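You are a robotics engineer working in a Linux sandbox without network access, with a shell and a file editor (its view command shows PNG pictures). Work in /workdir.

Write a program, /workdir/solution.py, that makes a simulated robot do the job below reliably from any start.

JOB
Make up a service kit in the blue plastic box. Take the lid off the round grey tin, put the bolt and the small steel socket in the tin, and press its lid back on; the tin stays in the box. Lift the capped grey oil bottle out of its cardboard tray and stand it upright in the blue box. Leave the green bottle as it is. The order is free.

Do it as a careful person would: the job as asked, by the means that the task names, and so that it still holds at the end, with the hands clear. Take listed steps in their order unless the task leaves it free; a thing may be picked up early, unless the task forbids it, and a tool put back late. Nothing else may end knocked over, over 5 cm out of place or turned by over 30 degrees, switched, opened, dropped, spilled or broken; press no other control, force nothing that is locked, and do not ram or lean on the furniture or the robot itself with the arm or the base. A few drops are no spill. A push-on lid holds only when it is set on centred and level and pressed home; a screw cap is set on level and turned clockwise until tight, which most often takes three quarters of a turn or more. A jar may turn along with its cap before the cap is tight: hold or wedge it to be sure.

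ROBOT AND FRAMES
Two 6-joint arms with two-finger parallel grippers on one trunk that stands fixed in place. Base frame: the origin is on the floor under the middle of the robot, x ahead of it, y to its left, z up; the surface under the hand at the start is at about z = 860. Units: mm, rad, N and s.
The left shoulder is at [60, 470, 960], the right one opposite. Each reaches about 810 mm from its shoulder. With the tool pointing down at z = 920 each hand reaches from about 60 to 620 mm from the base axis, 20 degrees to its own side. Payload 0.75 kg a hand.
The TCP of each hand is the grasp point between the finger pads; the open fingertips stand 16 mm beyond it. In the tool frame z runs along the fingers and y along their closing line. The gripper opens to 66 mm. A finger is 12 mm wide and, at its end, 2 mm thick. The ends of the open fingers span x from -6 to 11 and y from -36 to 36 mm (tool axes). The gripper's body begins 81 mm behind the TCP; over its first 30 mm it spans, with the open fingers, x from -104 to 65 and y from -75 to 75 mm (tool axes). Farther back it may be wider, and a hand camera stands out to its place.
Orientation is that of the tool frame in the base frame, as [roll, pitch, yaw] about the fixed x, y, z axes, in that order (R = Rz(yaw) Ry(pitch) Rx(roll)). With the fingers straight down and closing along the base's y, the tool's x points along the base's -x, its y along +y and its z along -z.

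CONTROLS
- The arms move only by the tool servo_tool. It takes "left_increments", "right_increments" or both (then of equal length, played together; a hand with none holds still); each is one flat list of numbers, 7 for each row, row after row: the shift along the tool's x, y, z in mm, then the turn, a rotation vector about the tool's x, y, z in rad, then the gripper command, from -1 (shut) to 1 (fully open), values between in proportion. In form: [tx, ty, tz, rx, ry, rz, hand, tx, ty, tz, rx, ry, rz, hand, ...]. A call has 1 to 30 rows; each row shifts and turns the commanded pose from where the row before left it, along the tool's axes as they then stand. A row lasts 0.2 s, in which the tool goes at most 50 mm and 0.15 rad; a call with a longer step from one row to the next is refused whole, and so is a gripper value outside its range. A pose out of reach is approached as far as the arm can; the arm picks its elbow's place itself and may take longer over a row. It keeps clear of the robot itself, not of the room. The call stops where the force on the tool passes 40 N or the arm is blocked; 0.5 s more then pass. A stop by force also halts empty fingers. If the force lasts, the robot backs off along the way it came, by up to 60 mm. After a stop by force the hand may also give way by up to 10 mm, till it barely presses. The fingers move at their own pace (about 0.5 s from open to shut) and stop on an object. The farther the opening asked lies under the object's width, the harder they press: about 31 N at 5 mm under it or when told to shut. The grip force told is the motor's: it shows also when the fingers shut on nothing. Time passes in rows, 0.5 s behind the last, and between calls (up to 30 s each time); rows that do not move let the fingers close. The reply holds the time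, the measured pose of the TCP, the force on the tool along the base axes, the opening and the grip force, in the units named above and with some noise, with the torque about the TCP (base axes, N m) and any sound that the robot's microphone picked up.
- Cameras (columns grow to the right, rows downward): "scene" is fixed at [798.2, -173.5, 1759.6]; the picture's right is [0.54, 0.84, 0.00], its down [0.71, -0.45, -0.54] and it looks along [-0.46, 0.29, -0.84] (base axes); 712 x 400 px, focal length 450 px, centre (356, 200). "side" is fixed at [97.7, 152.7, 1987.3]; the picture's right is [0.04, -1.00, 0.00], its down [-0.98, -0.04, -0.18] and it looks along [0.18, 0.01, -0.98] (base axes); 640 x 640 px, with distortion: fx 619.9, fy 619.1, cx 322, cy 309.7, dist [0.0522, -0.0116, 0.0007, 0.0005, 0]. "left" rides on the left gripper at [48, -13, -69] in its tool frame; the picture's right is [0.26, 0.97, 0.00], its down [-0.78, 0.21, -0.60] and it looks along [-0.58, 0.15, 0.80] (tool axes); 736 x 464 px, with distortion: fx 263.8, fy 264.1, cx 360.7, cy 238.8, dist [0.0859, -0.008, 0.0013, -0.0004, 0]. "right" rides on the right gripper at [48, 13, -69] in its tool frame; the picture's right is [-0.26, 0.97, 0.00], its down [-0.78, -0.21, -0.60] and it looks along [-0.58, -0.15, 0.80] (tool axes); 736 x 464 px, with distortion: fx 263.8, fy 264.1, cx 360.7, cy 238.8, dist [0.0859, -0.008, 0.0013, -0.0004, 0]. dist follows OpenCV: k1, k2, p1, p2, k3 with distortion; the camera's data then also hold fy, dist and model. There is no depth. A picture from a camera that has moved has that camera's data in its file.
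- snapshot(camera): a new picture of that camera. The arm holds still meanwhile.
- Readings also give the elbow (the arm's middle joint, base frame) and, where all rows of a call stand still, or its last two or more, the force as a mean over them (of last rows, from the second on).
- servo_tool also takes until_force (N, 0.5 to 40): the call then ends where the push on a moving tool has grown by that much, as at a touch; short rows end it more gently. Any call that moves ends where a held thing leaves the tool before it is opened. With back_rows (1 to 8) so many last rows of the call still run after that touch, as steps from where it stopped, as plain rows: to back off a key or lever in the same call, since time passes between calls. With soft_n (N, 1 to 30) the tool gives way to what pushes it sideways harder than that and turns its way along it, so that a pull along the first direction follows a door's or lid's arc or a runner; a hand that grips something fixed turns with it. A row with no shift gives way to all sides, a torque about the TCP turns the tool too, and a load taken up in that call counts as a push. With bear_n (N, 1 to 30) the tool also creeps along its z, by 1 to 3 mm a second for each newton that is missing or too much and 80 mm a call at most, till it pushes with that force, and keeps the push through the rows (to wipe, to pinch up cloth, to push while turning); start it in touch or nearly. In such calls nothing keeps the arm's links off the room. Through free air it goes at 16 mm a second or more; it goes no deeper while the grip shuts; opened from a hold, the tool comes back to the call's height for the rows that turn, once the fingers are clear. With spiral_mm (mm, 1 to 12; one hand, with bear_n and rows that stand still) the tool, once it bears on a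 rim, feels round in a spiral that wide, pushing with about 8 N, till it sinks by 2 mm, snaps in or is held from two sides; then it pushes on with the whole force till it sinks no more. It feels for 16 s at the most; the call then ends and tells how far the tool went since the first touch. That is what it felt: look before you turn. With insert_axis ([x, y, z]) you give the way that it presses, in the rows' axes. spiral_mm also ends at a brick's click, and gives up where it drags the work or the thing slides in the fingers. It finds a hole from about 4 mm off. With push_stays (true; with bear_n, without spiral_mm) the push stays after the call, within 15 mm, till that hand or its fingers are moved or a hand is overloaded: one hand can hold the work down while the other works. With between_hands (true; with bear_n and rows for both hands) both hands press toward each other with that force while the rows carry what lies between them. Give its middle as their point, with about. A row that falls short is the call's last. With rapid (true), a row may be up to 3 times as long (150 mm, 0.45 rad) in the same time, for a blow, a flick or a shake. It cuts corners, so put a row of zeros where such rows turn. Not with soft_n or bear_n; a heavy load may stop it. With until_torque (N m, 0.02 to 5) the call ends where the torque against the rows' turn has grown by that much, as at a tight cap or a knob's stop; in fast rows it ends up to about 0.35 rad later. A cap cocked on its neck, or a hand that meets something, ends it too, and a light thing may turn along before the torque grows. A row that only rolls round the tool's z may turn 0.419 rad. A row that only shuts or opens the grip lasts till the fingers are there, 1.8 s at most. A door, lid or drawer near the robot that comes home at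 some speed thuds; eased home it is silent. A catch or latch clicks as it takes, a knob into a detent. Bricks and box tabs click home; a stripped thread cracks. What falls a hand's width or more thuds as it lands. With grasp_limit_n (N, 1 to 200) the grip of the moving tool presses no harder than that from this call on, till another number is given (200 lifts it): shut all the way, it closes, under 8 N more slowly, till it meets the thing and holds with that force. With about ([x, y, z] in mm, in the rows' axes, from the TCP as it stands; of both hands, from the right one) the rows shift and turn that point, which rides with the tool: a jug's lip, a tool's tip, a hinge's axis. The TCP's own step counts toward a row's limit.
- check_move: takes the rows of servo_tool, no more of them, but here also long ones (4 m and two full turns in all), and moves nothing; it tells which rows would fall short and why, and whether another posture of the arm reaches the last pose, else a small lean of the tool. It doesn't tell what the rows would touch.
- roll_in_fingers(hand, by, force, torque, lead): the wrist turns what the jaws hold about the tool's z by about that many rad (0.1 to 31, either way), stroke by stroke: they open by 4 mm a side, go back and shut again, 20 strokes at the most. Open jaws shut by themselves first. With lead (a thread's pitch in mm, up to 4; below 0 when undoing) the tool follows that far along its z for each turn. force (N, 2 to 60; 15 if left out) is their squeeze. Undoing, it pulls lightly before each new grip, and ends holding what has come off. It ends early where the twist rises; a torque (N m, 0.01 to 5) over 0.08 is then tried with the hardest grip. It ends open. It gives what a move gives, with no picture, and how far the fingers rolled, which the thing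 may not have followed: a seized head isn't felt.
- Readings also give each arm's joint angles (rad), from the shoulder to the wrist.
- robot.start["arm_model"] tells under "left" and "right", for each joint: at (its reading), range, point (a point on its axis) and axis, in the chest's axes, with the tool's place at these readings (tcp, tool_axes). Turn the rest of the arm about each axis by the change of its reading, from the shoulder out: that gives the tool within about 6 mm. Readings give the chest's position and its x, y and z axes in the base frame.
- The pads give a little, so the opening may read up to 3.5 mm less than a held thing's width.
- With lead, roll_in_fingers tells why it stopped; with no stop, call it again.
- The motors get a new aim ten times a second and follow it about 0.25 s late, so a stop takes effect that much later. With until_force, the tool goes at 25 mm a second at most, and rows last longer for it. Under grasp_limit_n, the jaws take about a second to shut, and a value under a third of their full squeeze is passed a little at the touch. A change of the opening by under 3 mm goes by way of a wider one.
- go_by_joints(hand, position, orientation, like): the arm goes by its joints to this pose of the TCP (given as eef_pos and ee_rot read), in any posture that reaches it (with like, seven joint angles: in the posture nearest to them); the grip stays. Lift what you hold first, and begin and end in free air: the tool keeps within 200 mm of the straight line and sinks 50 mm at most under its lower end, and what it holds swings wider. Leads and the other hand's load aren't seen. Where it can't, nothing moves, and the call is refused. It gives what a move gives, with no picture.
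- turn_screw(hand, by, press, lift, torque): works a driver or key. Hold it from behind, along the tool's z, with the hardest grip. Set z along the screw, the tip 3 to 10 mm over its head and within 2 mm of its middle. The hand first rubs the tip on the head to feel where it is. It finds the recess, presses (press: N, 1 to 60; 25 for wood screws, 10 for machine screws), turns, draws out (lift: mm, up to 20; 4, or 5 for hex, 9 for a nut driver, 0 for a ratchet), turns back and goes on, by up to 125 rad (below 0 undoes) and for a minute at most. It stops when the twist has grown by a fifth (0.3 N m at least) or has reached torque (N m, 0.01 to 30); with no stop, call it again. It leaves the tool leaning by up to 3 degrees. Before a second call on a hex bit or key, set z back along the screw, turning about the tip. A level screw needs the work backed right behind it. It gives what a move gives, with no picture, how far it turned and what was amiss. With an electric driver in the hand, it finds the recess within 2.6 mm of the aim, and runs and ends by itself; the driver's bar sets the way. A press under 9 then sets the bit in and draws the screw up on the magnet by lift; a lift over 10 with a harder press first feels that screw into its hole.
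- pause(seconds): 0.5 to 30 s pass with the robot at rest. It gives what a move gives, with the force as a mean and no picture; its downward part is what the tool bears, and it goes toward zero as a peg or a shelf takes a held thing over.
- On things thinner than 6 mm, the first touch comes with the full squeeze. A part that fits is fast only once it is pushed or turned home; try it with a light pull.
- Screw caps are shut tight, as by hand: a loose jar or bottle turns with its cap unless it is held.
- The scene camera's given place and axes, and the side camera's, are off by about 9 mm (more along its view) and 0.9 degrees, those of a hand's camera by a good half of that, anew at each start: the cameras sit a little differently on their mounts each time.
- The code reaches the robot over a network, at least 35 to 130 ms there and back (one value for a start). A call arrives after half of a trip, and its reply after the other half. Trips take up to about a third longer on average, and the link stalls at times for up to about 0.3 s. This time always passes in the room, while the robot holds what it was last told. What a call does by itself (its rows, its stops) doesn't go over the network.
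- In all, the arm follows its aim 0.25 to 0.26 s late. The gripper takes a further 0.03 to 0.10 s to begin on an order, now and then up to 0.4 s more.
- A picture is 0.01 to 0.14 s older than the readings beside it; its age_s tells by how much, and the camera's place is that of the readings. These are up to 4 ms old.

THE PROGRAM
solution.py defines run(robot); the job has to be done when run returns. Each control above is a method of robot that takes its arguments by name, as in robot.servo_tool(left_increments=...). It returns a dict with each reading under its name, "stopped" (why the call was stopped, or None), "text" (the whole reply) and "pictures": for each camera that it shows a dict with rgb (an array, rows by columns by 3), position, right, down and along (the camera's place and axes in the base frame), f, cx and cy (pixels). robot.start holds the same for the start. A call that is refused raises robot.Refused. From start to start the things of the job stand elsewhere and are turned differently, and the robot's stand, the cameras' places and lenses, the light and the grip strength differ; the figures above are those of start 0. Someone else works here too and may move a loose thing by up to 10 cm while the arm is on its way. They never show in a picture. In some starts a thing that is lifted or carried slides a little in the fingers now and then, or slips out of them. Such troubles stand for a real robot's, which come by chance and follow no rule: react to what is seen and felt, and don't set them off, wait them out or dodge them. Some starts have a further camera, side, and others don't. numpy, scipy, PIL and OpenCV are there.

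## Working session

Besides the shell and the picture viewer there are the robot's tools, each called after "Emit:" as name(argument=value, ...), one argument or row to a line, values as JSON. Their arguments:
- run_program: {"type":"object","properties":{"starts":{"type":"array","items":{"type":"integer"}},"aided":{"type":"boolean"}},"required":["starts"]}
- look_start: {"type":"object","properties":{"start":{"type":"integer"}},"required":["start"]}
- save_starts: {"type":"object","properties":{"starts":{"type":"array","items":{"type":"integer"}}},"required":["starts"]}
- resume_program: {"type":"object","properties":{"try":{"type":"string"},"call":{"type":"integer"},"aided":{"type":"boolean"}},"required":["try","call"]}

Start 0 reads:
time_s: 0.0
left_eef_pos: [261.7, 125.0, 1145.8]
left_ee_rot: [3.131, -0.007, 3.14]
left_wrist_force: [-0.8, 1.6, -1.7]
left_ft_torque: [-0.07, -0.07, 0.01]
left_width: 66.0
left_grasp_force: 0.1
left_joint angles: [1.04, 0.209, 0.0, 1.005, 0.002, 1.939, 1.038]
left_elbow: [120.9, 365.9, 1240.9]
right_eef_pos: [260.0, -129.2, 1121.1]
right_ee_rot: [-3.131, -0.005, -3.139]
right_wrist_force: [0.2, 0.3, 0.3]
right_ft_torque: [-0.03, 0.0, -0.02]
right_width: 66.0
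right_grasp_force: 0.1
right_joint angles: [1.04, 0.161, 0.0, 1.159, 0.0, 1.833, 1.038]
right_elbow: [113.9, -378.1, 1246.9]
chest position: [0.1, 0.0, 959.9]
chest axes: [[1.0, -0.0002, 0.0], [0.0002, 1.0, 0.0], [0.0, 0.0, 1.0]]
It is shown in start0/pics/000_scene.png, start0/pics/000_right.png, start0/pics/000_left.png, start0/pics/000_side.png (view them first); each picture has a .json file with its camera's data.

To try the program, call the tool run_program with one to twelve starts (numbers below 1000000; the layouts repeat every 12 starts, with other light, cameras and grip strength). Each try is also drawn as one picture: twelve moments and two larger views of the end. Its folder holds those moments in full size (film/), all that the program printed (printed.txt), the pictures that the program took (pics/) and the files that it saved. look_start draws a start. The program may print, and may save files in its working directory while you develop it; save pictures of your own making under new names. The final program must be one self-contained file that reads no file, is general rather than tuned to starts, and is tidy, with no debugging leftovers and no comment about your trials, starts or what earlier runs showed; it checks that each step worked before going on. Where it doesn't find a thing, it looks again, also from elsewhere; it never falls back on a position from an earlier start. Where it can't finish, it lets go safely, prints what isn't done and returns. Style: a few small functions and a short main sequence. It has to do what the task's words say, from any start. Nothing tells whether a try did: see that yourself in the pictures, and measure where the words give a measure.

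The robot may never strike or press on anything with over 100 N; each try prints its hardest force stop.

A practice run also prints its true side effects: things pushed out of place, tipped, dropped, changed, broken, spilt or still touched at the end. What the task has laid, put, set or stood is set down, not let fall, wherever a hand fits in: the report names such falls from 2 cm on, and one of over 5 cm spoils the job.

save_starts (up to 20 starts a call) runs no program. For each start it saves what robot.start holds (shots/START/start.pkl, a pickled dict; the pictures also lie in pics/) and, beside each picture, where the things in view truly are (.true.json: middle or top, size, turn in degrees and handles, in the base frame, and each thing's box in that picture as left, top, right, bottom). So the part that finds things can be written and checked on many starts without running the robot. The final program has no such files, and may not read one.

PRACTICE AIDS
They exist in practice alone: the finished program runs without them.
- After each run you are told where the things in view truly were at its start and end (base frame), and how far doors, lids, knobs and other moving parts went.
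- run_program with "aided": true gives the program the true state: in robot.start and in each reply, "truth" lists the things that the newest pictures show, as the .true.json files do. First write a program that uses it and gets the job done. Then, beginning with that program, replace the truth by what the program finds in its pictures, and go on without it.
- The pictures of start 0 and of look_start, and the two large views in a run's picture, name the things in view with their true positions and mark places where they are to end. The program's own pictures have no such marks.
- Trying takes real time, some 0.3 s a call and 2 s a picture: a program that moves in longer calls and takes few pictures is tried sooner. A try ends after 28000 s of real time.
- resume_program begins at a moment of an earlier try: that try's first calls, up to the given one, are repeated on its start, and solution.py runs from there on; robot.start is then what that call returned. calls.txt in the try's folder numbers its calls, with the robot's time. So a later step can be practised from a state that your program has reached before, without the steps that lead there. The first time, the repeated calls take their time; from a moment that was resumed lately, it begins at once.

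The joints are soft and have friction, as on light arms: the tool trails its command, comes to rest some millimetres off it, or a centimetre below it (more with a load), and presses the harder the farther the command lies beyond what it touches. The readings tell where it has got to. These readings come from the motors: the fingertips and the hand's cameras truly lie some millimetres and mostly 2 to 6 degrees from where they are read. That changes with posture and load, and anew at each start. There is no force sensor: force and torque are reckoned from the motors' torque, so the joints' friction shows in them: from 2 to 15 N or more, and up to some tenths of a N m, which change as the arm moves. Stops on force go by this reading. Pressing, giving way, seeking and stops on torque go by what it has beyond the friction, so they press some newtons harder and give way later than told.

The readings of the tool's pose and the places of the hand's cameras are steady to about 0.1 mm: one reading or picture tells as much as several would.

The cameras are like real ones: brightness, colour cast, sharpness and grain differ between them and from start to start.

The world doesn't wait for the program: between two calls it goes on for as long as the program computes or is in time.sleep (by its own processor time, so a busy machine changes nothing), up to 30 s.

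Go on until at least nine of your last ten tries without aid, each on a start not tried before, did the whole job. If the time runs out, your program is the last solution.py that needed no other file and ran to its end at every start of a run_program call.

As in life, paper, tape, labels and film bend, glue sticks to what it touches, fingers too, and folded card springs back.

```bash
cd /workdir; ls -laR . | head -60; nproc; free -g; python3 -V
```

```text
.:
total 16
drwxr-xr-x  4 agent agent 4096 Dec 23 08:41 .
drwxr-xr-x 22 root  root  4096 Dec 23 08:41 ..
drwxr-xr-x  2 agent agent 4096 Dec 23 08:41 pics
drwxr-xr-x  3 agent agent 4096 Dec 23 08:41 start0

./pics:
total 8
drwxr-xr-x 2 agent agent 4096 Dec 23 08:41 .
drwxr-xr-x 4 agent agent 4096 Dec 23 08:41 ..

./start0:
total 12
drwxr-xr-x 3 agent agent 4096 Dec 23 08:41 .
drwxr-xr-x 4 agent agent 4096 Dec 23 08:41 ..
drwxr-xr-x 2 agent agent 4096 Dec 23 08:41 pics

./start0/pics:
total 2004
drwxr-xr-x 2 agent agent   4096 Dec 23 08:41 .
drwxr-xr-x 3 agent agent   4096 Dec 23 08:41 ..
-rw-r--r-- 1 agent agent    274 Jan  1  1970 000_left.json
-rw-r--r-- 1 agent agent 468748 Jan  1  1970 000_left.png
-rw-r--r-- 1 agent agent    273 Jan  1  1970 000_right.json
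-rw-r--r-- 1 agent agent 505305 Jan  1  1970 000_right.png
-rw-r--r-- 1 agent agent    196 Jan  1  1970 000_scene.json
-rw-r--r-- 1 agent agent 430449 Jan  1  1970 000_scene.png
-rw-r--r-- 1 agent agent    272 Jan  1  1970 000_side.json
-rw-r--r-- 1 agent agent 612511 Jan  1  1970 000_side.png
2
               total        used        free      shared  buff/cache   available
Mem:               3           0           3           0           0           3
Swap:              0           0           0
Python 3.13.15
```

View /workdir/start0/pics/000_scene.png

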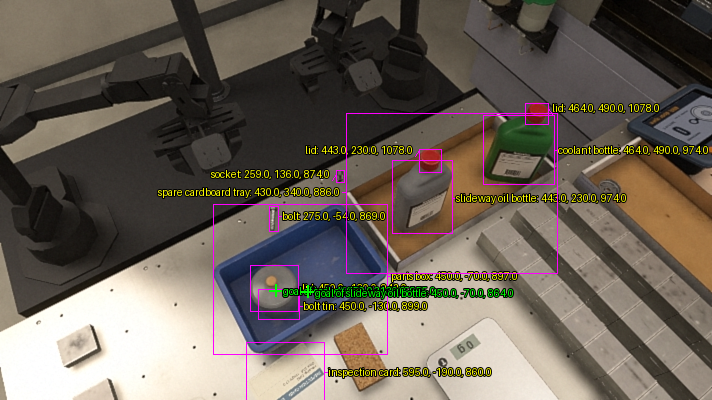

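View /workdir/start0/pics/000_right.png

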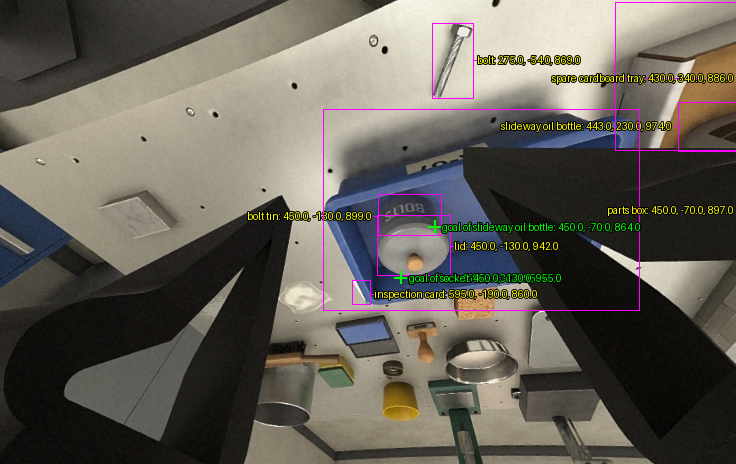

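View /workdir/start0/pics/000_left.png

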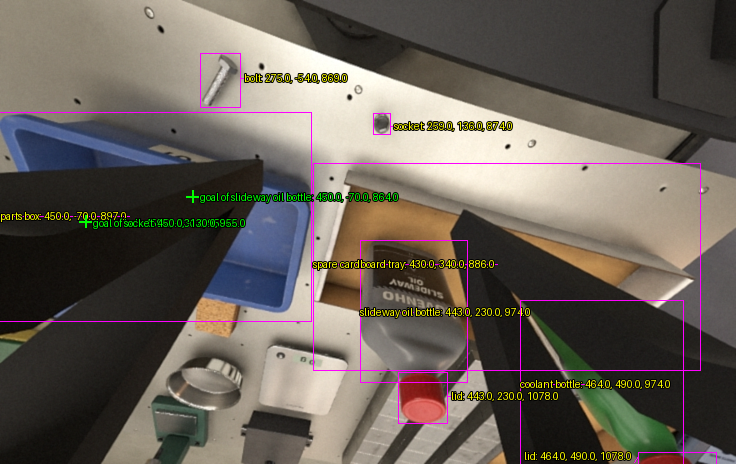

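View /workdir/start0/pics/000_side.png

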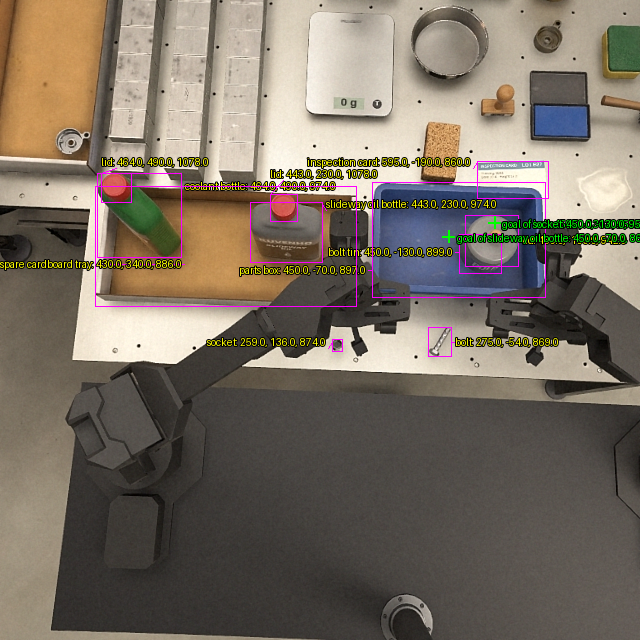

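Emit:
save_starts(
  starts=[0,1,2,3,4,5,6,7,8,9,10,11,12,13,14,15,16,17,18,19],
)

```text
shots/0: start.pkl, pics/000_scene.true.json, pics/000_right.true.json, pics/000_left.true.json, pics/000_side.true.json
shots/1: start.pkl, pics/000_scene.true.json, pics/000_right.true.json, pics/000_left.true.json, pics/000_side.true.json
shots/2: start.pkl, pics/000_scene.true.json, pics/000_right.true.json, pics/000_left.true.json, pics/000_side.true.json
shots/3: start.pkl, pics/000_scene.true.json, pics/000_right.true.json, pics/000_left.true.json, pics/000_side.true.json
shots/4: start.pkl, pics/000_scene.true.json, pics/000_right.true.json, pics/000_left.true.json, pics/000_side.true.json
shots/5: start.pkl, pics/000_scene.true.json, pics/000_right.true.json, pics/000_left.true.json, pics/000_side.true.json
shots/6: start.pkl, pics/000_scene.true.json, pics/000_right.true.json, pics/000_left.true.json, pics/000_side.true.json
shots/7: start.pkl, pics/000_scene.true.json, pics/000_right.true.json, pics/000_left.true.json, pics/000_side.true.json
shots/8: start.pkl, pics/000_scene.true.json, pics/000_right.true.json, pics/000_left.true.json, pics/000_side.true.json
shots/9: start.pkl, pics/000_scene.true.json, pics/000_right.true.json, pics/000_left.true.json, pics/000_side.true.json
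shots/10: start.pkl, pics/000_scene.true.json, pics/000_right.true.json, pics/000_left.true.json, pics/000_side.true.json
shots/11: start.pkl, pics/000_scene.true.json, pics/000_right.true.json, pics/000_left.true.json, pics/000_side.true.json
shots/12: start.pkl, pics/000_scene.true.json, pics/000_right.true.json, pics/000_left.true.json, pics/000_side.true.json
shots/13: start.pkl, pics/000_scene.true.json, pics/000_right.true.json, pics/000_left.true.json, pics/000_side.true.json
shots/14: start.pkl, pics/000_scene.true.json, pics/000_right.true.json, pics/000_left.true.json, pics/000_side.true.json
shots/15: start.pkl, pics/000_scene.true.json, pics/000_right.true.json, pics/000_left.true.json, pics/000_side.true.json
shots/16: start.pkl, pics/000_scene.true.json, pics/000_right.true.json, pics/000_left.true.json, pics/000_side.true.json
shots/17: start.pkl, pics/000_scene.true.json, pics/000_right.true.json, pics/000_left.true.json, pics/000_side.true.json
shots/18: start.pkl, pics/000_scene.true.json, pics/000_right.true.json, pics/000_left.true.json, pics/000_side.true.json
shots/19: start.pkl, pics/000_scene.true.json, pics/000_right.true.json, pics/000_left.true.json, pics/000_side.true.json
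```

```bash
cd /workdir; for f in start0/pics/*.json; do echo $f; cat $f; echo; done; pip list 2>/dev/null
```

```text
start0/pics/000_left.json
{"position": [214.5, 112.2, 1214.1], "right": [-0.2551, 0.9668, 0.0105], "down": [0.7798, 0.1994, 0.5934], "along": [0.5716, 0.1596, -0.8049], "f": 263.8, "cx": 360.7, "cy": 238.8, "fy": 264.1, "dist": [0.0859, -0.008, 0.0013, -0.0004, 0], "model": "radial", "age_s": 0.046}
start0/pics/000_right.json
{"position": [213.1, -115.0, 1190.6], "right": [0.2543, 0.9671, -0.0112], "down": [0.779, -0.1979, 0.5949], "along": [0.573, -0.16, -0.8037], "f": 263.8, "cx": 360.7, "cy": 238.8, "fy": 264.1, "dist": [0.0859, -0.008, 0.0013, -0.0004, 0], "model": "radial", "age_s": 0.047}
start0/pics/000_scene.json
{"position": [798.2, -173.5, 1759.6], "right": [0.5404, 0.8414, 0.0], "down": [0.7074, -0.4544, -0.5414], "along": [-0.4555, 0.2926, -0.8408], "f": 449.5, "cx": 356.0, "cy": 200.0, "age_s": 0.118}
start0/pics/000_side.json
{"position": [97.7, 152.7, 1987.3], "right": [0.0391, -0.9992, 0.0], "down": [-0.9832, -0.0385, -0.1786], "along": [0.1785, 0.007, -0.9839], "f": 619.9, "cx": 322.0, "cy": 309.7, "fy": 619.1, "dist": [0.0522, -0.0116, 0.0007, 0.0005, 0], "model": "radial", "age_s": 0.084}
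```

```bash
cd /workdir; ls shots/0 shots/0/pics; cat shots/0/pics/000_scene.true.json; echo; cat shots/0/pics/000_side.true.json | head -c 600; echo; python3 -c "
import pickle,pprint
d=pickle.load(open('shots/0/start.pkl','rb'))
for k,v in d.items():
    if k=='pictures':
        for c,p in v.items(): print(c,{a:(b if a!='rgb' else b.shape) for a,b in p.items()})
    else: print(k,':',v)
"; python3 -c "
import numpy,scipy,cv2,PIL;print(numpy.__version__,scipy.__version__,cv2.__version__,PIL.__version__)
import importlib
for m in ['matplotlib','sklearn','torch','skimage','mujoco','numba']:
    try: importlib.import_module(m); print(m,'yes')
    except Exception as e: print(m,'no')
"; which gcc g++
```

```text
shots/0:
pics
start.pkl

shots/0/pics:
000_left.json
000_left.png
000_left.true.json
000_right.json
000_right.png
000_right.true.json
000_scene.json
000_scene.png
000_scene.true.json
000_side.json
000_side.png
000_side.true.json
{"time_s": 0.0, "things": [{"name": "bolt tin", "centre": [450.0, -130.0, 899.0], "size": [86.0, 86.0, 70.0], "yaw": -90.0, "tilt": 0, "foot_top_z": [864.0, 934.0], "box": [258, 289, 299, 319]}, {"name": "bolt", "centre": [275.0, -54.0, 869.0], "size": [58.0, 20.0, 17.0], "yaw": -31.0, "tilt": 0, "foot_top_z": [860.0, 877.0], "box": [269, 206, 278, 231]}, {"name": "socket", "centre": [259.0, 136.0, 874.0], "size": [19.0, 18.0, 28.0], "yaw": -120.0, "tilt": 0, "foot_top_z": [860.0, 888.0], "box": [336, 170, 344, 182]}, {"name": "slideway oil bottle", "centre": [443.0, 230.0, 974.0], "size": [117.0, 58.0, 223.0], "yaw": -92.0, "tilt": 0, "foot_top_z": [863.0, 1086.0], "box": [392, 160, 452, 233]}, {"name": "box", "top": [450.0, -70.0, 864.0], "size": [265.0, 165.0], "yaw": -90.0}, {"name": "coolant bottle", "centre": [464.0, 490.0, 974.0],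 "size": [117.0, 58.0, 223.0], "yaw": -131.0, "tilt": 0, "foot_top_z": [863.0, 1086.0], "box": [483, 115, 554, 184]}, {"name": "lid", "centre": [443.0, 230.0, 1078.0], "size": [40.0, 40.0, 22.0], "yaw": -92.0, "tilt": 0, "foot_top_z": [1067.0, 1089.0], "box": [419, 149, 441, 172]}, {"name": "lid", "centre": [450.0, -130.0, 942.0], "size": [91.0, 91.0, 44.0], "yaw": -90.0, "tilt": 0, "foot_top_z": [920.0, 964.0], "handles": [[450.0, -130.0, 959.0]], "box": [250, 265, 298, 311]}, {"name": "parts box", "centre": [450.0, -70.0, 897.0], "size": [300.0, 200.0, 75.0], "yaw": -90.0, "tilt": 0, "foot_top_z": [860.0, 935.0], "box": [213, 204, 387, 354]}, {"name": "spare cardboard tray", "centre": [430.0, 340.0, 886.0], "size": [206.0, 459.0, 52.0], "yaw": 0.0, "tilt": 0, "foot_top_z": [860.0, 912.0], "box": [346, 113, 557, 273]}, {"name": "inspection card", "centre": [595.0, -190.0, 860.0], "size": [127.0, 76.0, 1.0], "yaw": -86.0, "tilt": 0, "foot_top_z": [860.0, 861.0], "box": [246, 342, 324, 400]}, {"name": "lid", "centre": [464.0, 490.0, 1078.0], "size": [40.0, 40.0, 22.0], "yaw": -131.0, "tilt": 0, "foot_top_z": [1067.0, 1089.0], "box": [525, 103, 548, 124]}]}
{"time_s": 0.0, "things": [{"name": "bolt tin", "centre": [450.0, -130.0, 899.0], "size": [86.0, 86.0, 70.0], "yaw": -90.0, "tilt": 0, "foot_top_z": [864.0, 934.0], "box": [459, 234, 501, 273]}, {"name": "bolt", "centre": [275.0, -54.0, 869.0], "size": [58.0, 20.0, 17.0], "yaw": -31.0, "tilt": 0, "foot_top_z": [860.0, 877.0], "box": [428, 327, 451, 356]}, {"name": "socket", "centre": [259.0, 136.0, 874.0], "size": [19.0, 18.0, 28.0], "yaw": -120.0, "tilt": 0, "foot_top_z": [860.0, 888.0], "box": [332, 339, 342, 351]}, {"name": "slideway oil bottle", "centre": [443.0, 230.0, 974.0], "size": [11
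stopped : None
text : time_s: 0.0
left_eef_pos: [261.7, 125.0, 1145.8]
left_ee_rot: [3.131, -0.007, 3.14]
left_wrist_force: [-0.8, 1.6, -1.7]
left_ft_torque: [-0.07, -0.07, 0.01]
left_width: 66.0
left_grasp_force: 0.1
left_joint angles: [1.04, 0.209, 0.0, 1.005, 0.002, 1.939, 1.038]
left_elbow: [120.9, 365.9, 1240.9]
right_eef_pos: [260.0, -129.2, 1121.1]
right_ee_rot: [-3.131, -0.005, -3.139]
right_wrist_force: [0.2, 0.3, 0.3]
right_ft_torque: [-0.03, 0.0, -0.02]
right_width: 66.0
right_grasp_force: 0.1
right_joint angles: [1.04, 0.161, 0.0, 1.159, 0.0, 1.833, 1.038]
right_elbow: [113.9, -378.1, 1246.9]
chest position: [0.1, 0.0, 959.9]
chest axes: [[1.0, -0.0002, 0.0], [0.0002, 1.0, 0.0], [0.0, 0.0, 1.0]]
time_s : 0.0
left_eef_pos : [261.7, 125.0, 1145.8]
left_ee_rot : [3.131, -0.007, 3.14]
left_wrist_force : [-0.8, 1.6, -1.7]
left_ft_torque : [-0.07, -0.07, 0.01]
left_width : 66.0
left_grasp_force : 0.1
left_joint angles : [1.04, 0.209, 0.0, 1.005, 0.002, 1.939, 1.038]
left_elbow : [120.9, 365.9, 1240.9]
right_eef_pos : [260.0, -129.2, 1121.1]
right_ee_rot : [-3.131, -0.005, -3.139]
right_wrist_force : [0.2, 0.3, 0.3]
right_ft_torque : [-0.03, 0.0, -0.02]
right_width : 66.0
right_grasp_force : 0.1
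right_joint angles : [1.04, 0.161, 0.0, 1.159, 0.0, 1.833, 1.038]
right_elbow : [113.9, -378.1, 1246.9]
chest position : [0.1, 0.0, 959.9]
chest axes : [[1.0, -0.0002, 0.0], [0.0002, 1.0, 0.0], [0.0, 0.0, 1.0]]
scene {'position': array([ 798.2, -173.5, 1759.6]), 'right': array([0.5404, 0.8414, 0.    ]), 'down': array([ 0.7074, -0.4544, -0.5414]), 'along': array([-0.4555,  0.2926, -0.8408]), 'f': 449.5, 'cx': 356.0, 'cy': 200.0, 'age_s': 0.118, 'rgb': (400, 712, 3)}
right {'position': array([ 213.1, -115. , 1190.6]), 'right': array([ 0.2543,  0.9671, -0.0112]), 'down': array([ 0.779 , -0.1979,  0.5949]), 'along': array([ 0.573 , -0.16  , -0.8037]), 'f': 263.8, 'cx': 360.7, 'cy': 238.8, 'fy': 264.1, 'dist': array([ 0.0859, -0.008 ,  0.0013, -0.0004,  0.    ]), 'model': 'radial', 'age_s': 0.047, 'rgb': (464, 736, 3)}
left {'position': array([ 214.5,  112.2, 1214.1]), 'right': array([-0.2551,  0.9668,  0.0105]), 'down': array([0.7798, 0.1994, 0.5934]), 'along': array([ 0.5716,  0.1596, -0.8049]), 'f': 263.8, 'cx': 360.7, 'cy': 238.8, 'fy': 264.1, 'dist': array([ 0.0859, -0.008 ,  0.0013, -0.0004,  0.    ]), 'model': 'radial', 'age_s': 0.046, 'rgb': (464, 736, 3)}
side {'position': array([  97.7,  152.7, 1987.3]), 'right': array([ 0.0391, -0.9992,  0.    ]), 'down': array([-0.9832, -0.0385, -0.1786]), 'along': array([ 0.1785,  0.007 , -0.9839]), 'f': 619.9, 'cx': 322.0, 'cy': 309.7, 'fy': 619.1, 'dist': array([ 0.0522, -0.0116,  0.0007,  0.0005,  0.    ]), 'model': 'radial', 'age_s': 0.084, 'rgb': (640, 640, 3)}
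arm_model : {'left': {'at': [1.04091, 0.20996, 0.0, 1.00496, 0.00122, 1.93889, 1.03882], 'range': [[-3.05433, 3.05433], [-1.81514, 1.22173], [0.0, 0.0], [0.03491, 3.10669], [-3.05433, 3.05433], [-1.8326, 2.19911], [-3.05433, 3.05433]], 'point': [[60.0, 470.0, -48.1], [60.0, 470.0, 0.0], [60.0, 470.0, 0.0], [121.0, 365.8, 281.0], [215.8, 204.0, 350.7], [263.2, 123.1, 385.5], [262.4, 124.2, 280.8]], 'axis': [[0.0, 0.0, -1.0], [0.8629, 0.5054, 0.0], [0.0, 0.0, 0.0], [0.8629, 0.5054, 0.0], [-0.4737, 0.8088, -0.3485], [0.8631, 0.505, -0.0011], [0.0071, -0.01, 0.9999]], 'slides': [False, False, False, False, False, False, False], 'tcp': [261.8, 125.1, 185.8], 'tool_axes': [[-1.0, 0.0017, 0.0064], [0.0017, 0.9999, 0.01], [-0.0063, 0.01, -0.9999]]}, 'right': {'at': [1.04039, 0.16074, 0.0, 1.1596, 0.0, 1.83225, 1.0383], 'range': [[-3.05433, 3.05433], [-1.81514, 1.22173], [0.0, 0.0], [0.03491, 3.10669], [-3.05433, 3.05433], [-1.8326, 2.19911], [-3.05433, 3.05433]], 'point': [[60.0, -470.0, -48.1], [60.0, -470.0, 0.0], [60.0, -470.0, 0.0], [114.0, -377.9, 286.6], [212.0, -210.7, 336.1], [261.1, -127.1, 360.9], [260.5, -128.1, 256.2]], 'axis': [[0.0, 0.0, 1.0], [-0.8626, 0.5058, 0.0], [0.0, 0.0, 0.0], [-0.8626, 0.5058, 0.0], [0.4901, 0.8357, 0.2477], [-0.8626, 0.5058, -0.0001], [-0.0056, -0.0096, -0.9999]], 'slides': [False, False, False, False, False, False, False], 'tcp': [260.0, -129.1, 161.2], 'tool_axes': [[-1.0, -0.0013, 0.0048], [-0.0014, 1.0, -0.0096], [-0.0048, -0.0096, -0.9999]]}}
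2.3.5 1.16.1 4.12.0 12.3.0
matplotlib no
sklearn no
torch no
skimage no
mujoco yes
numba nowhich: no gcc in (/usr/local/sbin:/usr/local/bin:/usr/sbin:/usr/bin:/sbin:/bin)
which: no g++ in (/usr/local/sbin:/usr/local/bin:/usr/sbin:/usr/bin:/sbin:/bin)
```

```bash
cd /workdir; cat > tab.py <<'E'
import json,glob,pickle,sys
for s in range(20):
    d=pickle.load(open(f'shots/{s}/start.pkl','rb'))
    T={}
    for f in glob.glob(f'shots/{s}/pics/*.true.json'):
        for t in json.load(open(f))['things']:
            k=t['name']+str(t.get('centre',''))
            T[k]=t
    print('==',s,list(d['pictures']),d['left_eef_pos'],d['right_eef_pos'],d['chest position'],d['pictures']['scene']['position'],d['pictures']['scene']['f'],d['pictures']['left']['f'],d['pictures']['left']['rgb'].shape, d['pictures']['scene']['rgb'].shape)
    if s<14:
      for k in sorted(T):
        t=T[k]
        if t['name']=='box' or (t['name']=='lid' and t['size'][0]==40): continue
        print('   ',t['name'],t.get('centre'),t['size'],t['yaw'],t.get('foot_top_z'))
E
python3 tab.py
```

```text
== 0 ['scene', 'right', 'left', 'side'] [261.7, 125.0, 1145.8] [260.0, -129.2, 1121.1] [0.1, 0.0, 959.9] [ 798.2 -173.5 1759.6] 449.5 263.8 (464, 736, 3) (400, 712, 3)
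    bolt tin [450.0, -130.0, 899.0] [86.0, 86.0, 70.0] -90.0 [864.0, 934.0]
    bolt [275.0, -54.0, 869.0] [58.0, 20.0, 17.0] -31.0 [860.0, 877.0]
    coolant bottle [464.0, 490.0, 974.0] [117.0, 58.0, 223.0] -131.0 [863.0, 1086.0]
    inspection card [595.0, -190.0, 860.0] [127.0, 76.0, 1.0] -86.0 [860.0, 861.0]
    lid [450.0, -130.0, 942.0] [91.0, 91.0, 44.0] -90.0 [920.0, 964.0]
    parts box [450.0, -70.0, 897.0] [300.0, 200.0, 75.0] -90.0 [860.0, 935.0]
    slideway oil bottle [443.0, 230.0, 974.0] [117.0, 58.0, 223.0] -92.0 [863.0, 1086.0]
    socket [259.0, 136.0, 874.0] [19.0, 18.0, 28.0] -120.0 [860.0, 888.0]
    spare cardboard tray [430.0, 340.0, 886.0] [206.0, 459.0, 52.0] 0.0 [860.0, 912.0]
== 1 ['scene', 'right', 'left', 'side'] [268.5, 111.6, 1120.5] [270.4, -105.3, 1143.9] [-0.1, 0.1, 959.9] [ 527.9  732.  1769.6] 410.2 263.8 (464, 736, 3) (400, 712, 3)
    bolt tin [450.0, -130.0, 899.0] [86.0, 86.0, 70.0] -90.0 [864.0, 934.0]
    bolt [238.0, 106.0, 869.0] [58.0, 20.0, 17.0] -40.0 [860.0, 877.0]
    coolant bottle [473.0, 486.0, 974.0] [117.0, 58.0, 223.0] -110.0 [863.0, 1086.0]
    inspection card [595.0, -190.0, 860.0] [127.0, 76.0, 1.0] -86.0 [860.0, 861.0]
    lid [450.0, -130.0, 942.0] [91.0, 91.0, 44.0] -90.0 [920.0, 964.0]
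    parts box [450.0, -70.0, 897.0] [300.0, 200.0, 75.0] -90.0 [860.0, 935.0]
    slideway oil bottle [469.0, 192.0, 974.0] [117.0, 58.0, 223.0] 109.0 [863.0, 1086.0]
    socket [284.0, 189.0, 874.0] [19.0, 18.0, 28.0] 162.0 [860.0, 888.0]
    spare cardboard tray [430.0, 340.0, 886.0] [206.0, 459.0, 52.0] 0.0 [860.0, 912.0]
== 2 ['scene', 'right', 'left', 'side'] [283.1, 64.5, 1120.5] [301.0, -187.3, 1122.2] [-0.1, -0.1, 960.0] [ 946.1  418.3 1597.2] 549.5 263.8 (464, 736, 3) (400, 712, 3)
    aluminium block [597.0, 284.0, 889.0] [64.0, 56.0, 19.0] -90.0 [879.0, 898.0]
    aluminium block [597.0, 285.0, 908.0] [64.0, 56.0, 19.0] -90.0 [898.0, 917.0]
    bolt tin [450.0, -180.0, 899.0] [86.0, 86.0, 70.0] -90.0 [864.0, 934.0]
    bolt [240.0, -39.0, 869.0] [58.0, 20.0, 17.0] 136.0 [860.0, 877.0]
    coolant bottle [473.0, 383.0, 974.0] [117.0, 58.0, 223.0] -41.0 [863.0, 1086.0]
    inspection card [595.0, -240.0, 860.0] [127.0, 76.0, 1.0] -86.0 [860.0, 861.0]
    lid [450.0, -180.0, 942.0] [91.0, 91.0, 44.0] -90.0 [920.0, 964.0]
    parts box [450.0, -120.0, 897.0] [300.0, 200.0, 75.0] -90.0 [860.0, 935.0]
    sanding block [640.0, -100.0, 875.0] [110.0, 62.0, 30.0] -5.0 [860.0, 890.0]
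    slideway oil bottle [482.0, 224.0, 974.0] [117.0, 58.0, 223.0] -68.0 [863.0, 1086.0]
    socket [272.0, 84.0, 874.0] [19.0, 18.0, 28.0] -7.0 [860.0, 888.0]
    spare cardboard tray [430.0, 290.0, 886.0] [206.0, 459.0, 52.0] 0.0 [860.0, 912.0]
    tarnished aluminium block [330.0, -550.0, 870.0] [64.0, 56.0, 19.0] -90.0 [860.0, 879.0]
== 3 ['scene', 'right', 'left', 'side'] [284.0, 58.9, 1120.4] [258.7, -131.1, 1121.3] [-0.1, -0.0, 960.1] [ 739.8 -407.7 1675.7] 425.8 263.8 (464, 736, 3) (400, 712, 3)
    aluminium block [597.0, 284.0, 889.0] [64.0, 56.0, 19.0] -90.0 [879.0, 898.0]
    aluminium block [597.0, 285.0, 908.0] [64.0, 56.0, 19.0] -90.0 [898.0, 917.0]
    bolt tin [450.0, -180.0, 899.0] [86.0, 86.0, 70.0] -90.0 [864.0, 934.0]
    bolt [254.0, 43.0, 869.0] [58.0, 20.0, 17.0] 81.0 [860.0, 877.0]
    coolant bottle [465.0, 408.0, 974.0] [117.0, 58.0, 223.0] -51.0 [863.0, 1086.0]
    inspection card [595.0, -240.0, 860.0] [127.0, 76.0, 1.0] -86.0 [860.0, 861.0]
    lid [450.0, -180.0, 942.0] [91.0, 91.0, 44.0] -90.0 [920.0, 964.0]
    parts box [450.0, -120.0, 897.0] [300.0, 200.0, 75.0] -90.0 [860.0, 935.0]
    slideway oil bottle [434.0, 207.0, 974.0] [117.0, 58.0, 223.0] 41.0 [863.0, 1086.0]
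    socket [249.0, 155.0, 874.0] [19.0, 18.0, 28.0] 84.0 [860.0, 888.0]
    spare cardboard tray [430.0, 290.0, 886.0] [206.0, 459.0, 52.0] 0.0 [860.0, 912.0]
== 4 ['scene', 'right', 'left', 'side'] [267.3, 113.6, 1120.6] [258.6, -132.2, 1121.3] [0.1, -0.1, 960.0] [ 112.1 1007.4 1846.6] 549.5 263.8 (464, 736, 3) (400, 712, 3)
    bolt tin [450.0, -130.0, 899.0] [86.0, 86.0, 70.0] -90.0 [864.0, 934.0]
    bolt [281.0, 27.0, 869.0] [58.0, 20.0, 17.0] -82.0 [860.0, 877.0]
    coolant bottle [436.0, 299.0, 974.0] [117.0, 58.0, 223.0] 89.0 [863.0, 1086.0]
    inspection card [595.0, -190.0, 860.0] [127.0, 76.0, 1.0] -86.0 [860.0, 861.0]
    lid [450.0, -130.0, 942.0] [91.0, 91.0, 44.0] -90.0 [920.0, 964.0]
    parts box [450.0, -70.0, 897.0] [300.0, 200.0, 75.0] -90.0 [860.0, 935.0]
    slideway oil bottle [450.0, 170.0, 974.0] [117.0, 58.0, 223.0] -173.0 [863.0, 1086.0]
    socket [246.0, 145.0, 874.0] [19.0, 18.0, 28.0] 17.0 [860.0, 888.0]
    spare cardboard tray [430.0, 340.0, 886.0] [206.0, 459.0, 52.0] 0.0 [860.0, 912.0]
== 5 ['scene', 'right', 'left', 'side'] [271.3, 103.4, 1121.0] [269.6, -108.2, 1146.9] [-0.1, 0.1, 960.1] [1121.2 -313.2 1984.1] 549.5 263.8 (464, 736, 3) (400, 712, 3)
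    bolt tin [446.0, -178.0, 899.0] [86.0, 86.0, 70.0] -88.0 [864.0, 934.0]
    bolt [237.0, 56.0, 869.0] [58.0, 20.0, 17.0] -38.0 [860.0, 877.0]
    coolant bottle [392.0, 549.0, 974.0] [117.0, 58.0, 223.0] -113.0 [863.0, 1086.0]
    inspection card [595.0, -140.0, 860.0] [127.0, 76.0, 1.0] -86.0 [860.0, 861.0]
    lid [446.0, -178.0, 942.0] [91.0, 91.0, 44.0] -88.0 [920.0, 964.0]
    parts box [444.0, -118.0, 897.0] [300.0, 200.0, 75.0] -88.0 [860.0, 935.0]
    slideway oil bottle [400.0, 240.0, 974.0] [117.0, 58.0, 223.0] -42.0 [863.0, 1086.0]
    socket [406.0, 128.0, 874.0] [19.0, 18.0, 28.0] 146.0 [860.0, 888.0]
    spare cardboard tray [430.0, 390.0, 886.0] [206.0, 459.0, 52.0] 0.0 [860.0, 912.0]
    tarnished aluminium block [330.0, -450.0, 870.0] [64.0, 56.0, 19.0] -90.0 [860.0, 879.0]
== 6 ['scene', 'right', 'left', 'side'] [281.7, 69.6, 1120.6] [297.8, -191.8, 1121.5] [0.0, -0.1, 960.0] [ 799.4  317.7 1831.3] 549.5 263.8 (464, 736, 3) (400, 712, 3)
    aluminium block [450.0, -500.0, 870.0] [64.0, 56.0, 19.0] -90.0 [860.0, 879.0]
    bolt tin [445.0, -151.0, 899.0] [86.0, 86.0, 70.0] -87.0 [864.0, 934.0]
    bolt [263.0, -27.0, 869.0] [58.0, 20.0, 17.0] -120.0 [860.0, 877.0]
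    coolant bottle [466.0, 479.0, 974.0] [117.0, 58.0, 223.0] -106.0 [863.0, 1086.0]
    inspection card [595.0, -190.0, 860.0] [127.0, 76.0, 1.0] -86.0 [860.0, 861.0]
    lid [445.0, -151.0, 942.0] [91.0, 91.0, 44.0] -87.0 [920.0, 964.0]
    parts box [442.0, -91.0, 897.0] [300.0, 200.0, 75.0] -87.0 [860.0, 935.0]
    sanding block [640.0, -50.0, 875.0] [110.0, 62.0, 30.0] -5.0 [860.0, 890.0]
    slideway oil bottle [456.0, 252.0, 974.0] [117.0, 58.0, 223.0] -20.0 [863.0, 1086.0]
    socket [284.0, 44.0, 874.0] [19.0, 18.0, 28.0] -17.0 [860.0, 888.0]
    spare cardboard tray [430.0, 340.0, 886.0] [206.0, 459.0, 52.0] 0.0 [860.0, 912.0]
    tarnished aluminium block [330.0, -500.0, 870.0] [64.0, 56.0, 19.0] -90.0 [860.0, 879.0]
== 7 ['scene', 'right', 'left', 'side'] [264.1, 120.7, 1121.9] [279.3, -79.3, 1121.0] [-0.1, -0.1, 960.2] [ 808.5  671.3 1593.3] 549.5 263.8 (464, 736, 3) (400, 712, 3)
    bolt tin [459.0, -44.0, 899.0] [86.0, 86.0, 70.0] 101.0 [864.0, 934.0]
    bolt [279.0, 56.0, 869.0] [58.0, 20.0, 17.0] 101.0 [860.0, 877.0]
    coolant bottle [505.0, 410.0, 974.0] [117.0, 58.0, 223.0] 163.0 [863.0, 1086.0]
    lid [459.0, -44.0, 942.0] [91.0, 91.0, 44.0] 101.0 [920.0, 964.0]
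    parts box [470.0, -103.0, 897.0] [300.0, 200.0, 75.0] 101.0 [860.0, 935.0]
    slideway oil bottle [463.0, 242.0, 974.0] [117.0, 58.0, 223.0] -44.0 [863.0, 1086.0]
    socket [275.0, 145.0, 874.0] [19.0, 18.0, 28.0] -90.0 [860.0, 888.0]
    spare cardboard tray [480.0, 390.0, 886.0] [206.0, 459.0, 52.0] 0.0 [860.0, 912.0]
== 8 ['scene', 'right', 'left', 'side'] [279.9, 78.0, 1120.2] [266.7, -114.2, 1120.8] [0.0, -0.0, 960.0] [ 334.3  775.8 1742.1] 441.0 263.8 (464, 736, 3) (400, 712, 3)
    bolt tin [450.0, -130.0, 899.0] [86.0, 86.0, 70.0] -90.0 [864.0, 934.0]
    bolt [300.0, -129.0, 869.0] [58.0, 20.0, 17.0] 101.0 [860.0, 877.0]
    coolant bottle [436.0, 449.0, 974.0] [117.0, 58.0, 223.0] -96.0 [863.0, 1086.0]
    inspection card [595.0, -190.0, 860.0] [127.0, 76.0, 1.0] -86.0 [860.0, 861.0]
    lid [450.0, -130.0, 942.0] [91.0, 91.0, 44.0] -90.0 [920.0, 964.0]
    parts box [450.0, -70.0, 897.0] [300.0, 200.0, 75.0] -90.0 [860.0, 935.0]
    slideway oil bottle [401.0, 284.0, 974.0] [117.0, 58.0, 223.0] 122.0 [863.0, 1086.0]
    socket [265.0, 152.0, 874.0] [19.0, 18.0, 28.0] -155.0 [860.0, 888.0]
    spare cardboard tray [430.0, 340.0, 886.0] [206.0, 459.0, 52.0] 0.0 [860.0, 912.0]
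== 9 ['scene', 'right', 'left', 'side'] [274.5, 96.0, 1120.7] [299.4, -188.8, 1122.7] [-0.0, -0.1, 960.1] [ 990.3  260.5 1553.7] 549.5 263.8 (464, 736, 3) (400, 712, 3)
    aluminium block [450.0, -500.0, 870.0] [64.0, 56.0, 19.0] -90.0 [860.0, 879.0]
    bolt tin [450.0, -130.0, 899.0] [86.0, 86.0, 70.0] -90.0 [864.0, 934.0]
    bolt [241.0, -3.0, 869.0] [58.0, 20.0, 17.0] -121.0 [860.0, 877.0]
    coolant bottle [421.0, 365.0, 974.0] [117.0, 58.0, 223.0] 178.0 [863.0, 1086.0]
    inspection card [595.0, -190.0, 860.0] [127.0, 76.0, 1.0] -86.0 [860.0, 861.0]
    lid [450.0, -130.0, 942.0] [91.0, 91.0, 44.0] -90.0 [920.0, 964.0]
    parts box [450.0, -70.0, 897.0] [300.0, 200.0, 75.0] -90.0 [860.0, 935.0]
    sanding block [640.0, -50.0, 875.0] [110.0, 62.0, 30.0] -5.0 [860.0, 890.0]
    slideway oil bottle [444.0, 250.0, 974.0] [117.0, 58.0, 223.0] -143.0 [863.0, 1086.0]
    socket [280.0, -68.0, 874.0] [19.0, 18.0, 28.0] 166.0 [860.0, 888.0]
    spare cardboard tray [430.0, 340.0, 886.0] [206.0, 459.0, 52.0] 0.0 [860.0, 912.0]
    tarnished aluminium block [330.0, -500.0, 870.0] [64.0, 56.0, 19.0] -90.0 [860.0, 879.0]
== 10 ['scene', 'right', 'left', 'side'] [286.4, 51.1, 1120.1] [313.2, -166.4, 1121.6] [-0.0, -0.2, 960.1] [ 576.5 -608.3 1513.1] 474.3 263.8 (464, 736, 3) (400, 712, 3)
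    bolt tin [500.0, -130.0, 899.0] [86.0, 86.0, 70.0] -90.0 [864.0, 934.0]
    bolt [323.0, -111.0, 869.0] [58.0, 20.0, 17.0] 142.0 [860.0, 877.0]
    coolant bottle [461.0, 379.0, 974.0] [117.0, 58.0, 223.0] 52.0 [863.0, 1086.0]
    inspection card [645.0, -190.0, 860.0] [127.0, 76.0, 1.0] -86.0 [860.0, 861.0]
    lid [500.0, -130.0, 942.0] [91.0, 91.0, 44.0] -90.0 [920.0, 964.0]
    parts box [500.0, -70.0, 897.0] [300.0, 200.0, 75.0] -90.0 [860.0, 935.0]
    slideway oil bottle [500.0, 194.0, 974.0] [117.0, 58.0, 223.0] -97.0 [863.0, 1086.0]
    socket [356.0, -52.0, 874.0] [19.0, 18.0, 28.0] 153.0 [860.0, 888.0]
    spare cardboard tray [480.0, 340.0, 886.0] [206.0, 459.0, 52.0] 0.0 [860.0, 912.0]
    tarnished aluminium block [380.0, -500.0, 870.0] [64.0, 56.0, 19.0] -90.0 [860.0, 879.0]
== 11 ['scene', 'right', 'left', 'side'] [282.6, 67.9, 1120.5] [290.1, -203.7, 1121.7] [0.0, -0.1, 959.9] [ 894.1 -663.3 1808.6] 549.5 263.8 (464, 736, 3) (400, 712, 3)
    aluminium block [450.0, -500.0, 870.0] [64.0, 56.0, 19.0] -90.0 [860.0, 879.0]
    bolt tin [450.0, -130.0, 899.0] [86.0, 86.0, 70.0] -90.0 [864.0, 934.0]
    bolt [307.0, -130.0, 869.0] [58.0, 20.0, 17.0] 104.0 [860.0, 877.0]
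    coolant bottle [457.0, 364.0, 974.0] [117.0, 58.0, 223.0] 169.0 [863.0, 1086.0]
    inspection card [595.0, -190.0, 860.0] [127.0, 76.0, 1.0] -86.0 [860.0, 861.0]
    lid [450.0, -130.0, 942.0] [91.0, 91.0, 44.0] -90.0 [920.0, 964.0]
    parts box [450.0, -70.0, 897.0] [300.0, 200.0, 75.0] -90.0 [860.0, 935.0]
    sanding block [640.0, -50.0, 875.0] [110.0, 62.0, 30.0] -5.0 [860.0, 890.0]
    slideway oil bottle [477.0, 179.0, 974.0] [117.0, 58.0, 223.0] 102.0 [863.0, 1086.0]
    socket [275.0, 25.0, 874.0] [19.0, 18.0, 28.0] -179.0 [860.0, 888.0]
    spare cardboard tray [430.0, 340.0, 886.0] [206.0, 459.0, 52.0] 0.0 [860.0, 912.0]
    tarnished aluminium block [330.0, -500.0, 870.0] [64.0, 56.0, 19.0] -90.0 [860.0, 879.0]
== 12 ['scene', 'right', 'left', 'side'] [280.4, 75.3, 1120.5] [313.2, -166.6, 1121.3] [0.1, 0.0, 959.9] [ 853.1 -403.5 1521.3] 461.2 263.8 (464, 736, 3) (400, 712, 3)
    aluminium block [450.0, -500.0, 870.0] [64.0, 56.0, 19.0] -90.0 [860.0, 879.0]
    bolt tin [450.0, -130.0, 899.0] [86.0, 86.0, 70.0] -90.0 [864.0, 934.0]
    bolt [275.0, -54.0, 869.0] [58.0, 20.0, 17.0] -31.0 [860.0, 877.0]
    coolant bottle [464.0, 490.0, 974.0] [117.0, 58.0, 223.0] -131.0 [863.0, 1086.0]
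    inspection card [595.0, -190.0, 860.0] [127.0, 76.0, 1.0] -86.0 [860.0, 861.0]
    lid [450.0, -130.0, 942.0] [91.0, 91.0, 44.0] -90.0 [920.0, 964.0]
    parts box [450.0, -70.0, 897.0] [300.0, 200.0, 75.0] -90.0 [860.0, 935.0]
    sanding block [640.0, -50.0, 875.0] [110.0, 62.0, 30.0] -5.0 [860.0, 890.0]
    slideway oil bottle [443.0, 230.0, 974.0] [117.0, 58.0, 223.0] -92.0 [863.0, 1086.0]
    socket [259.0, 136.0, 874.0] [19.0, 18.0, 28.0] -120.0 [860.0, 888.0]
    spare cardboard tray [430.0, 340.0, 886.0] [206.0, 459.0, 52.0] 0.0 [860.0, 912.0]
    tarnished aluminium block [330.0, -500.0, 870.0] [64.0, 56.0, 19.0] -90.0 [860.0, 879.0]
== 13 ['scene', 'right', 'left', 'side'] [275.1, 94.9, 1120.8] [277.9, -85.2, 1120.8] [0.1, 0.1, 960.1] [ 971.9 -265.6 1514. ] 479.2 263.8 (464, 736, 3) (400, 712, 3)
    bolt tin [450.0, -130.0, 899.0] [86.0, 86.0, 70.0] -90.0 [864.0, 934.0]
    bolt [238.0, 106.0, 869.0] [58.0, 20.0, 17.0] -40.0 [860.0, 877.0]
    coolant bottle [473.0, 486.0, 974.0] [117.0, 58.0, 223.0] -110.0 [863.0, 1086.0]
    inspection card [595.0, -190.0, 860.0] [127.0, 76.0, 1.0] -86.0 [860.0, 861.0]
    lid [450.0, -130.0, 942.0] [91.0, 91.0, 44.0] -90.0 [920.0, 964.0]
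    parts box [450.0, -70.0, 897.0] [300.0, 200.0, 75.0] -90.0 [860.0, 935.0]
    sanding block [640.0, -50.0, 875.0] [110.0, 62.0, 30.0] -5.0 [860.0, 890.0]
    slideway oil bottle [469.0, 192.0, 974.0] [117.0, 58.0, 223.0] 110.0 [863.0, 1086.0]
    socket [284.0, 189.0, 874.0] [19.0, 18.0, 28.0] 162.0 [860.0, 888.0]
    spare cardboard tray [430.0, 340.0, 886.0] [206.0, 459.0, 52.0] 0.0 [860.0, 912.0]
== 14 ['scene', 'right', 'left', 'side'] [283.4, 61.6, 1120.1] [260.7, -127.7, 1153.2] [-0.2, 0.0, 959.9] [ 673.8 -568.2 1551.5] 461.8 263.8 (464, 736, 3) (400, 712, 3)
== 15 ['scene', 'right', 'left', 'side'] [277.9, 83.4, 1120.6] [305.9, -178.9, 1121.4] [-0.0, -0.0, 960.1] [ 819.8  456.4 1726.5] 522.2 263.8 (464, 736, 3) (400, 712, 3)
== 16 ['scene', 'right', 'left', 'side'] [276.1, 91.4, 1145.7] [311.3, -170.0, 1121.4] [0.1, -0.0, 959.9] [ 400.3  644.6 1716.5] 517.2 263.8 (464, 736, 3) (400, 712, 3)
== 17 ['scene', 'right', 'left', 'side'] [267.5, 112.3, 1121.0] [259.8, -129.5, 1121.2] [-0.1, 0.1, 959.8] [1112.6 -154.9 1513.8] 549.5 263.8 (464, 736, 3) (400, 712, 3)
== 18 ['scene', 'right', 'left', 'side'] [282.2, 67.2, 1120.6] [301.7, -186.0, 1121.8] [0.0, -0.1, 959.9] [ 487.6 -631.6 1528.7] 454.9 263.8 (464, 736, 3) (400, 712, 3)
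== 19 ['scene', 'right', 'left', 'side'] [266.4, 115.9, 1121.6] [281.8, -69.2, 1120.6] [-0.1, -0.2, 960.0] [ 731.3 -228.2 1816.6] 424.8 263.8 (464, 736, 3) (400, 712, 3)
```

```bash
cd /workdir; mkdir -p v; python3 -c "
import cv2,numpy as np
ims=[cv2.imread(f'shots/{s}/pics/000_scene.png') for s in range(12)]
ims=[cv2.resize(i,(712,400)) for i in ims]
cv2.imwrite('v/a.png',np.vstack([np.hstack(ims[i:i+2]) for i in range(0,6,2)]))
cv2.imwrite('v/b.png',np.vstack([np.hstack(ims[i:i+2]) for i in range(6,12,2)]))
"
```

```text
(no output)
```

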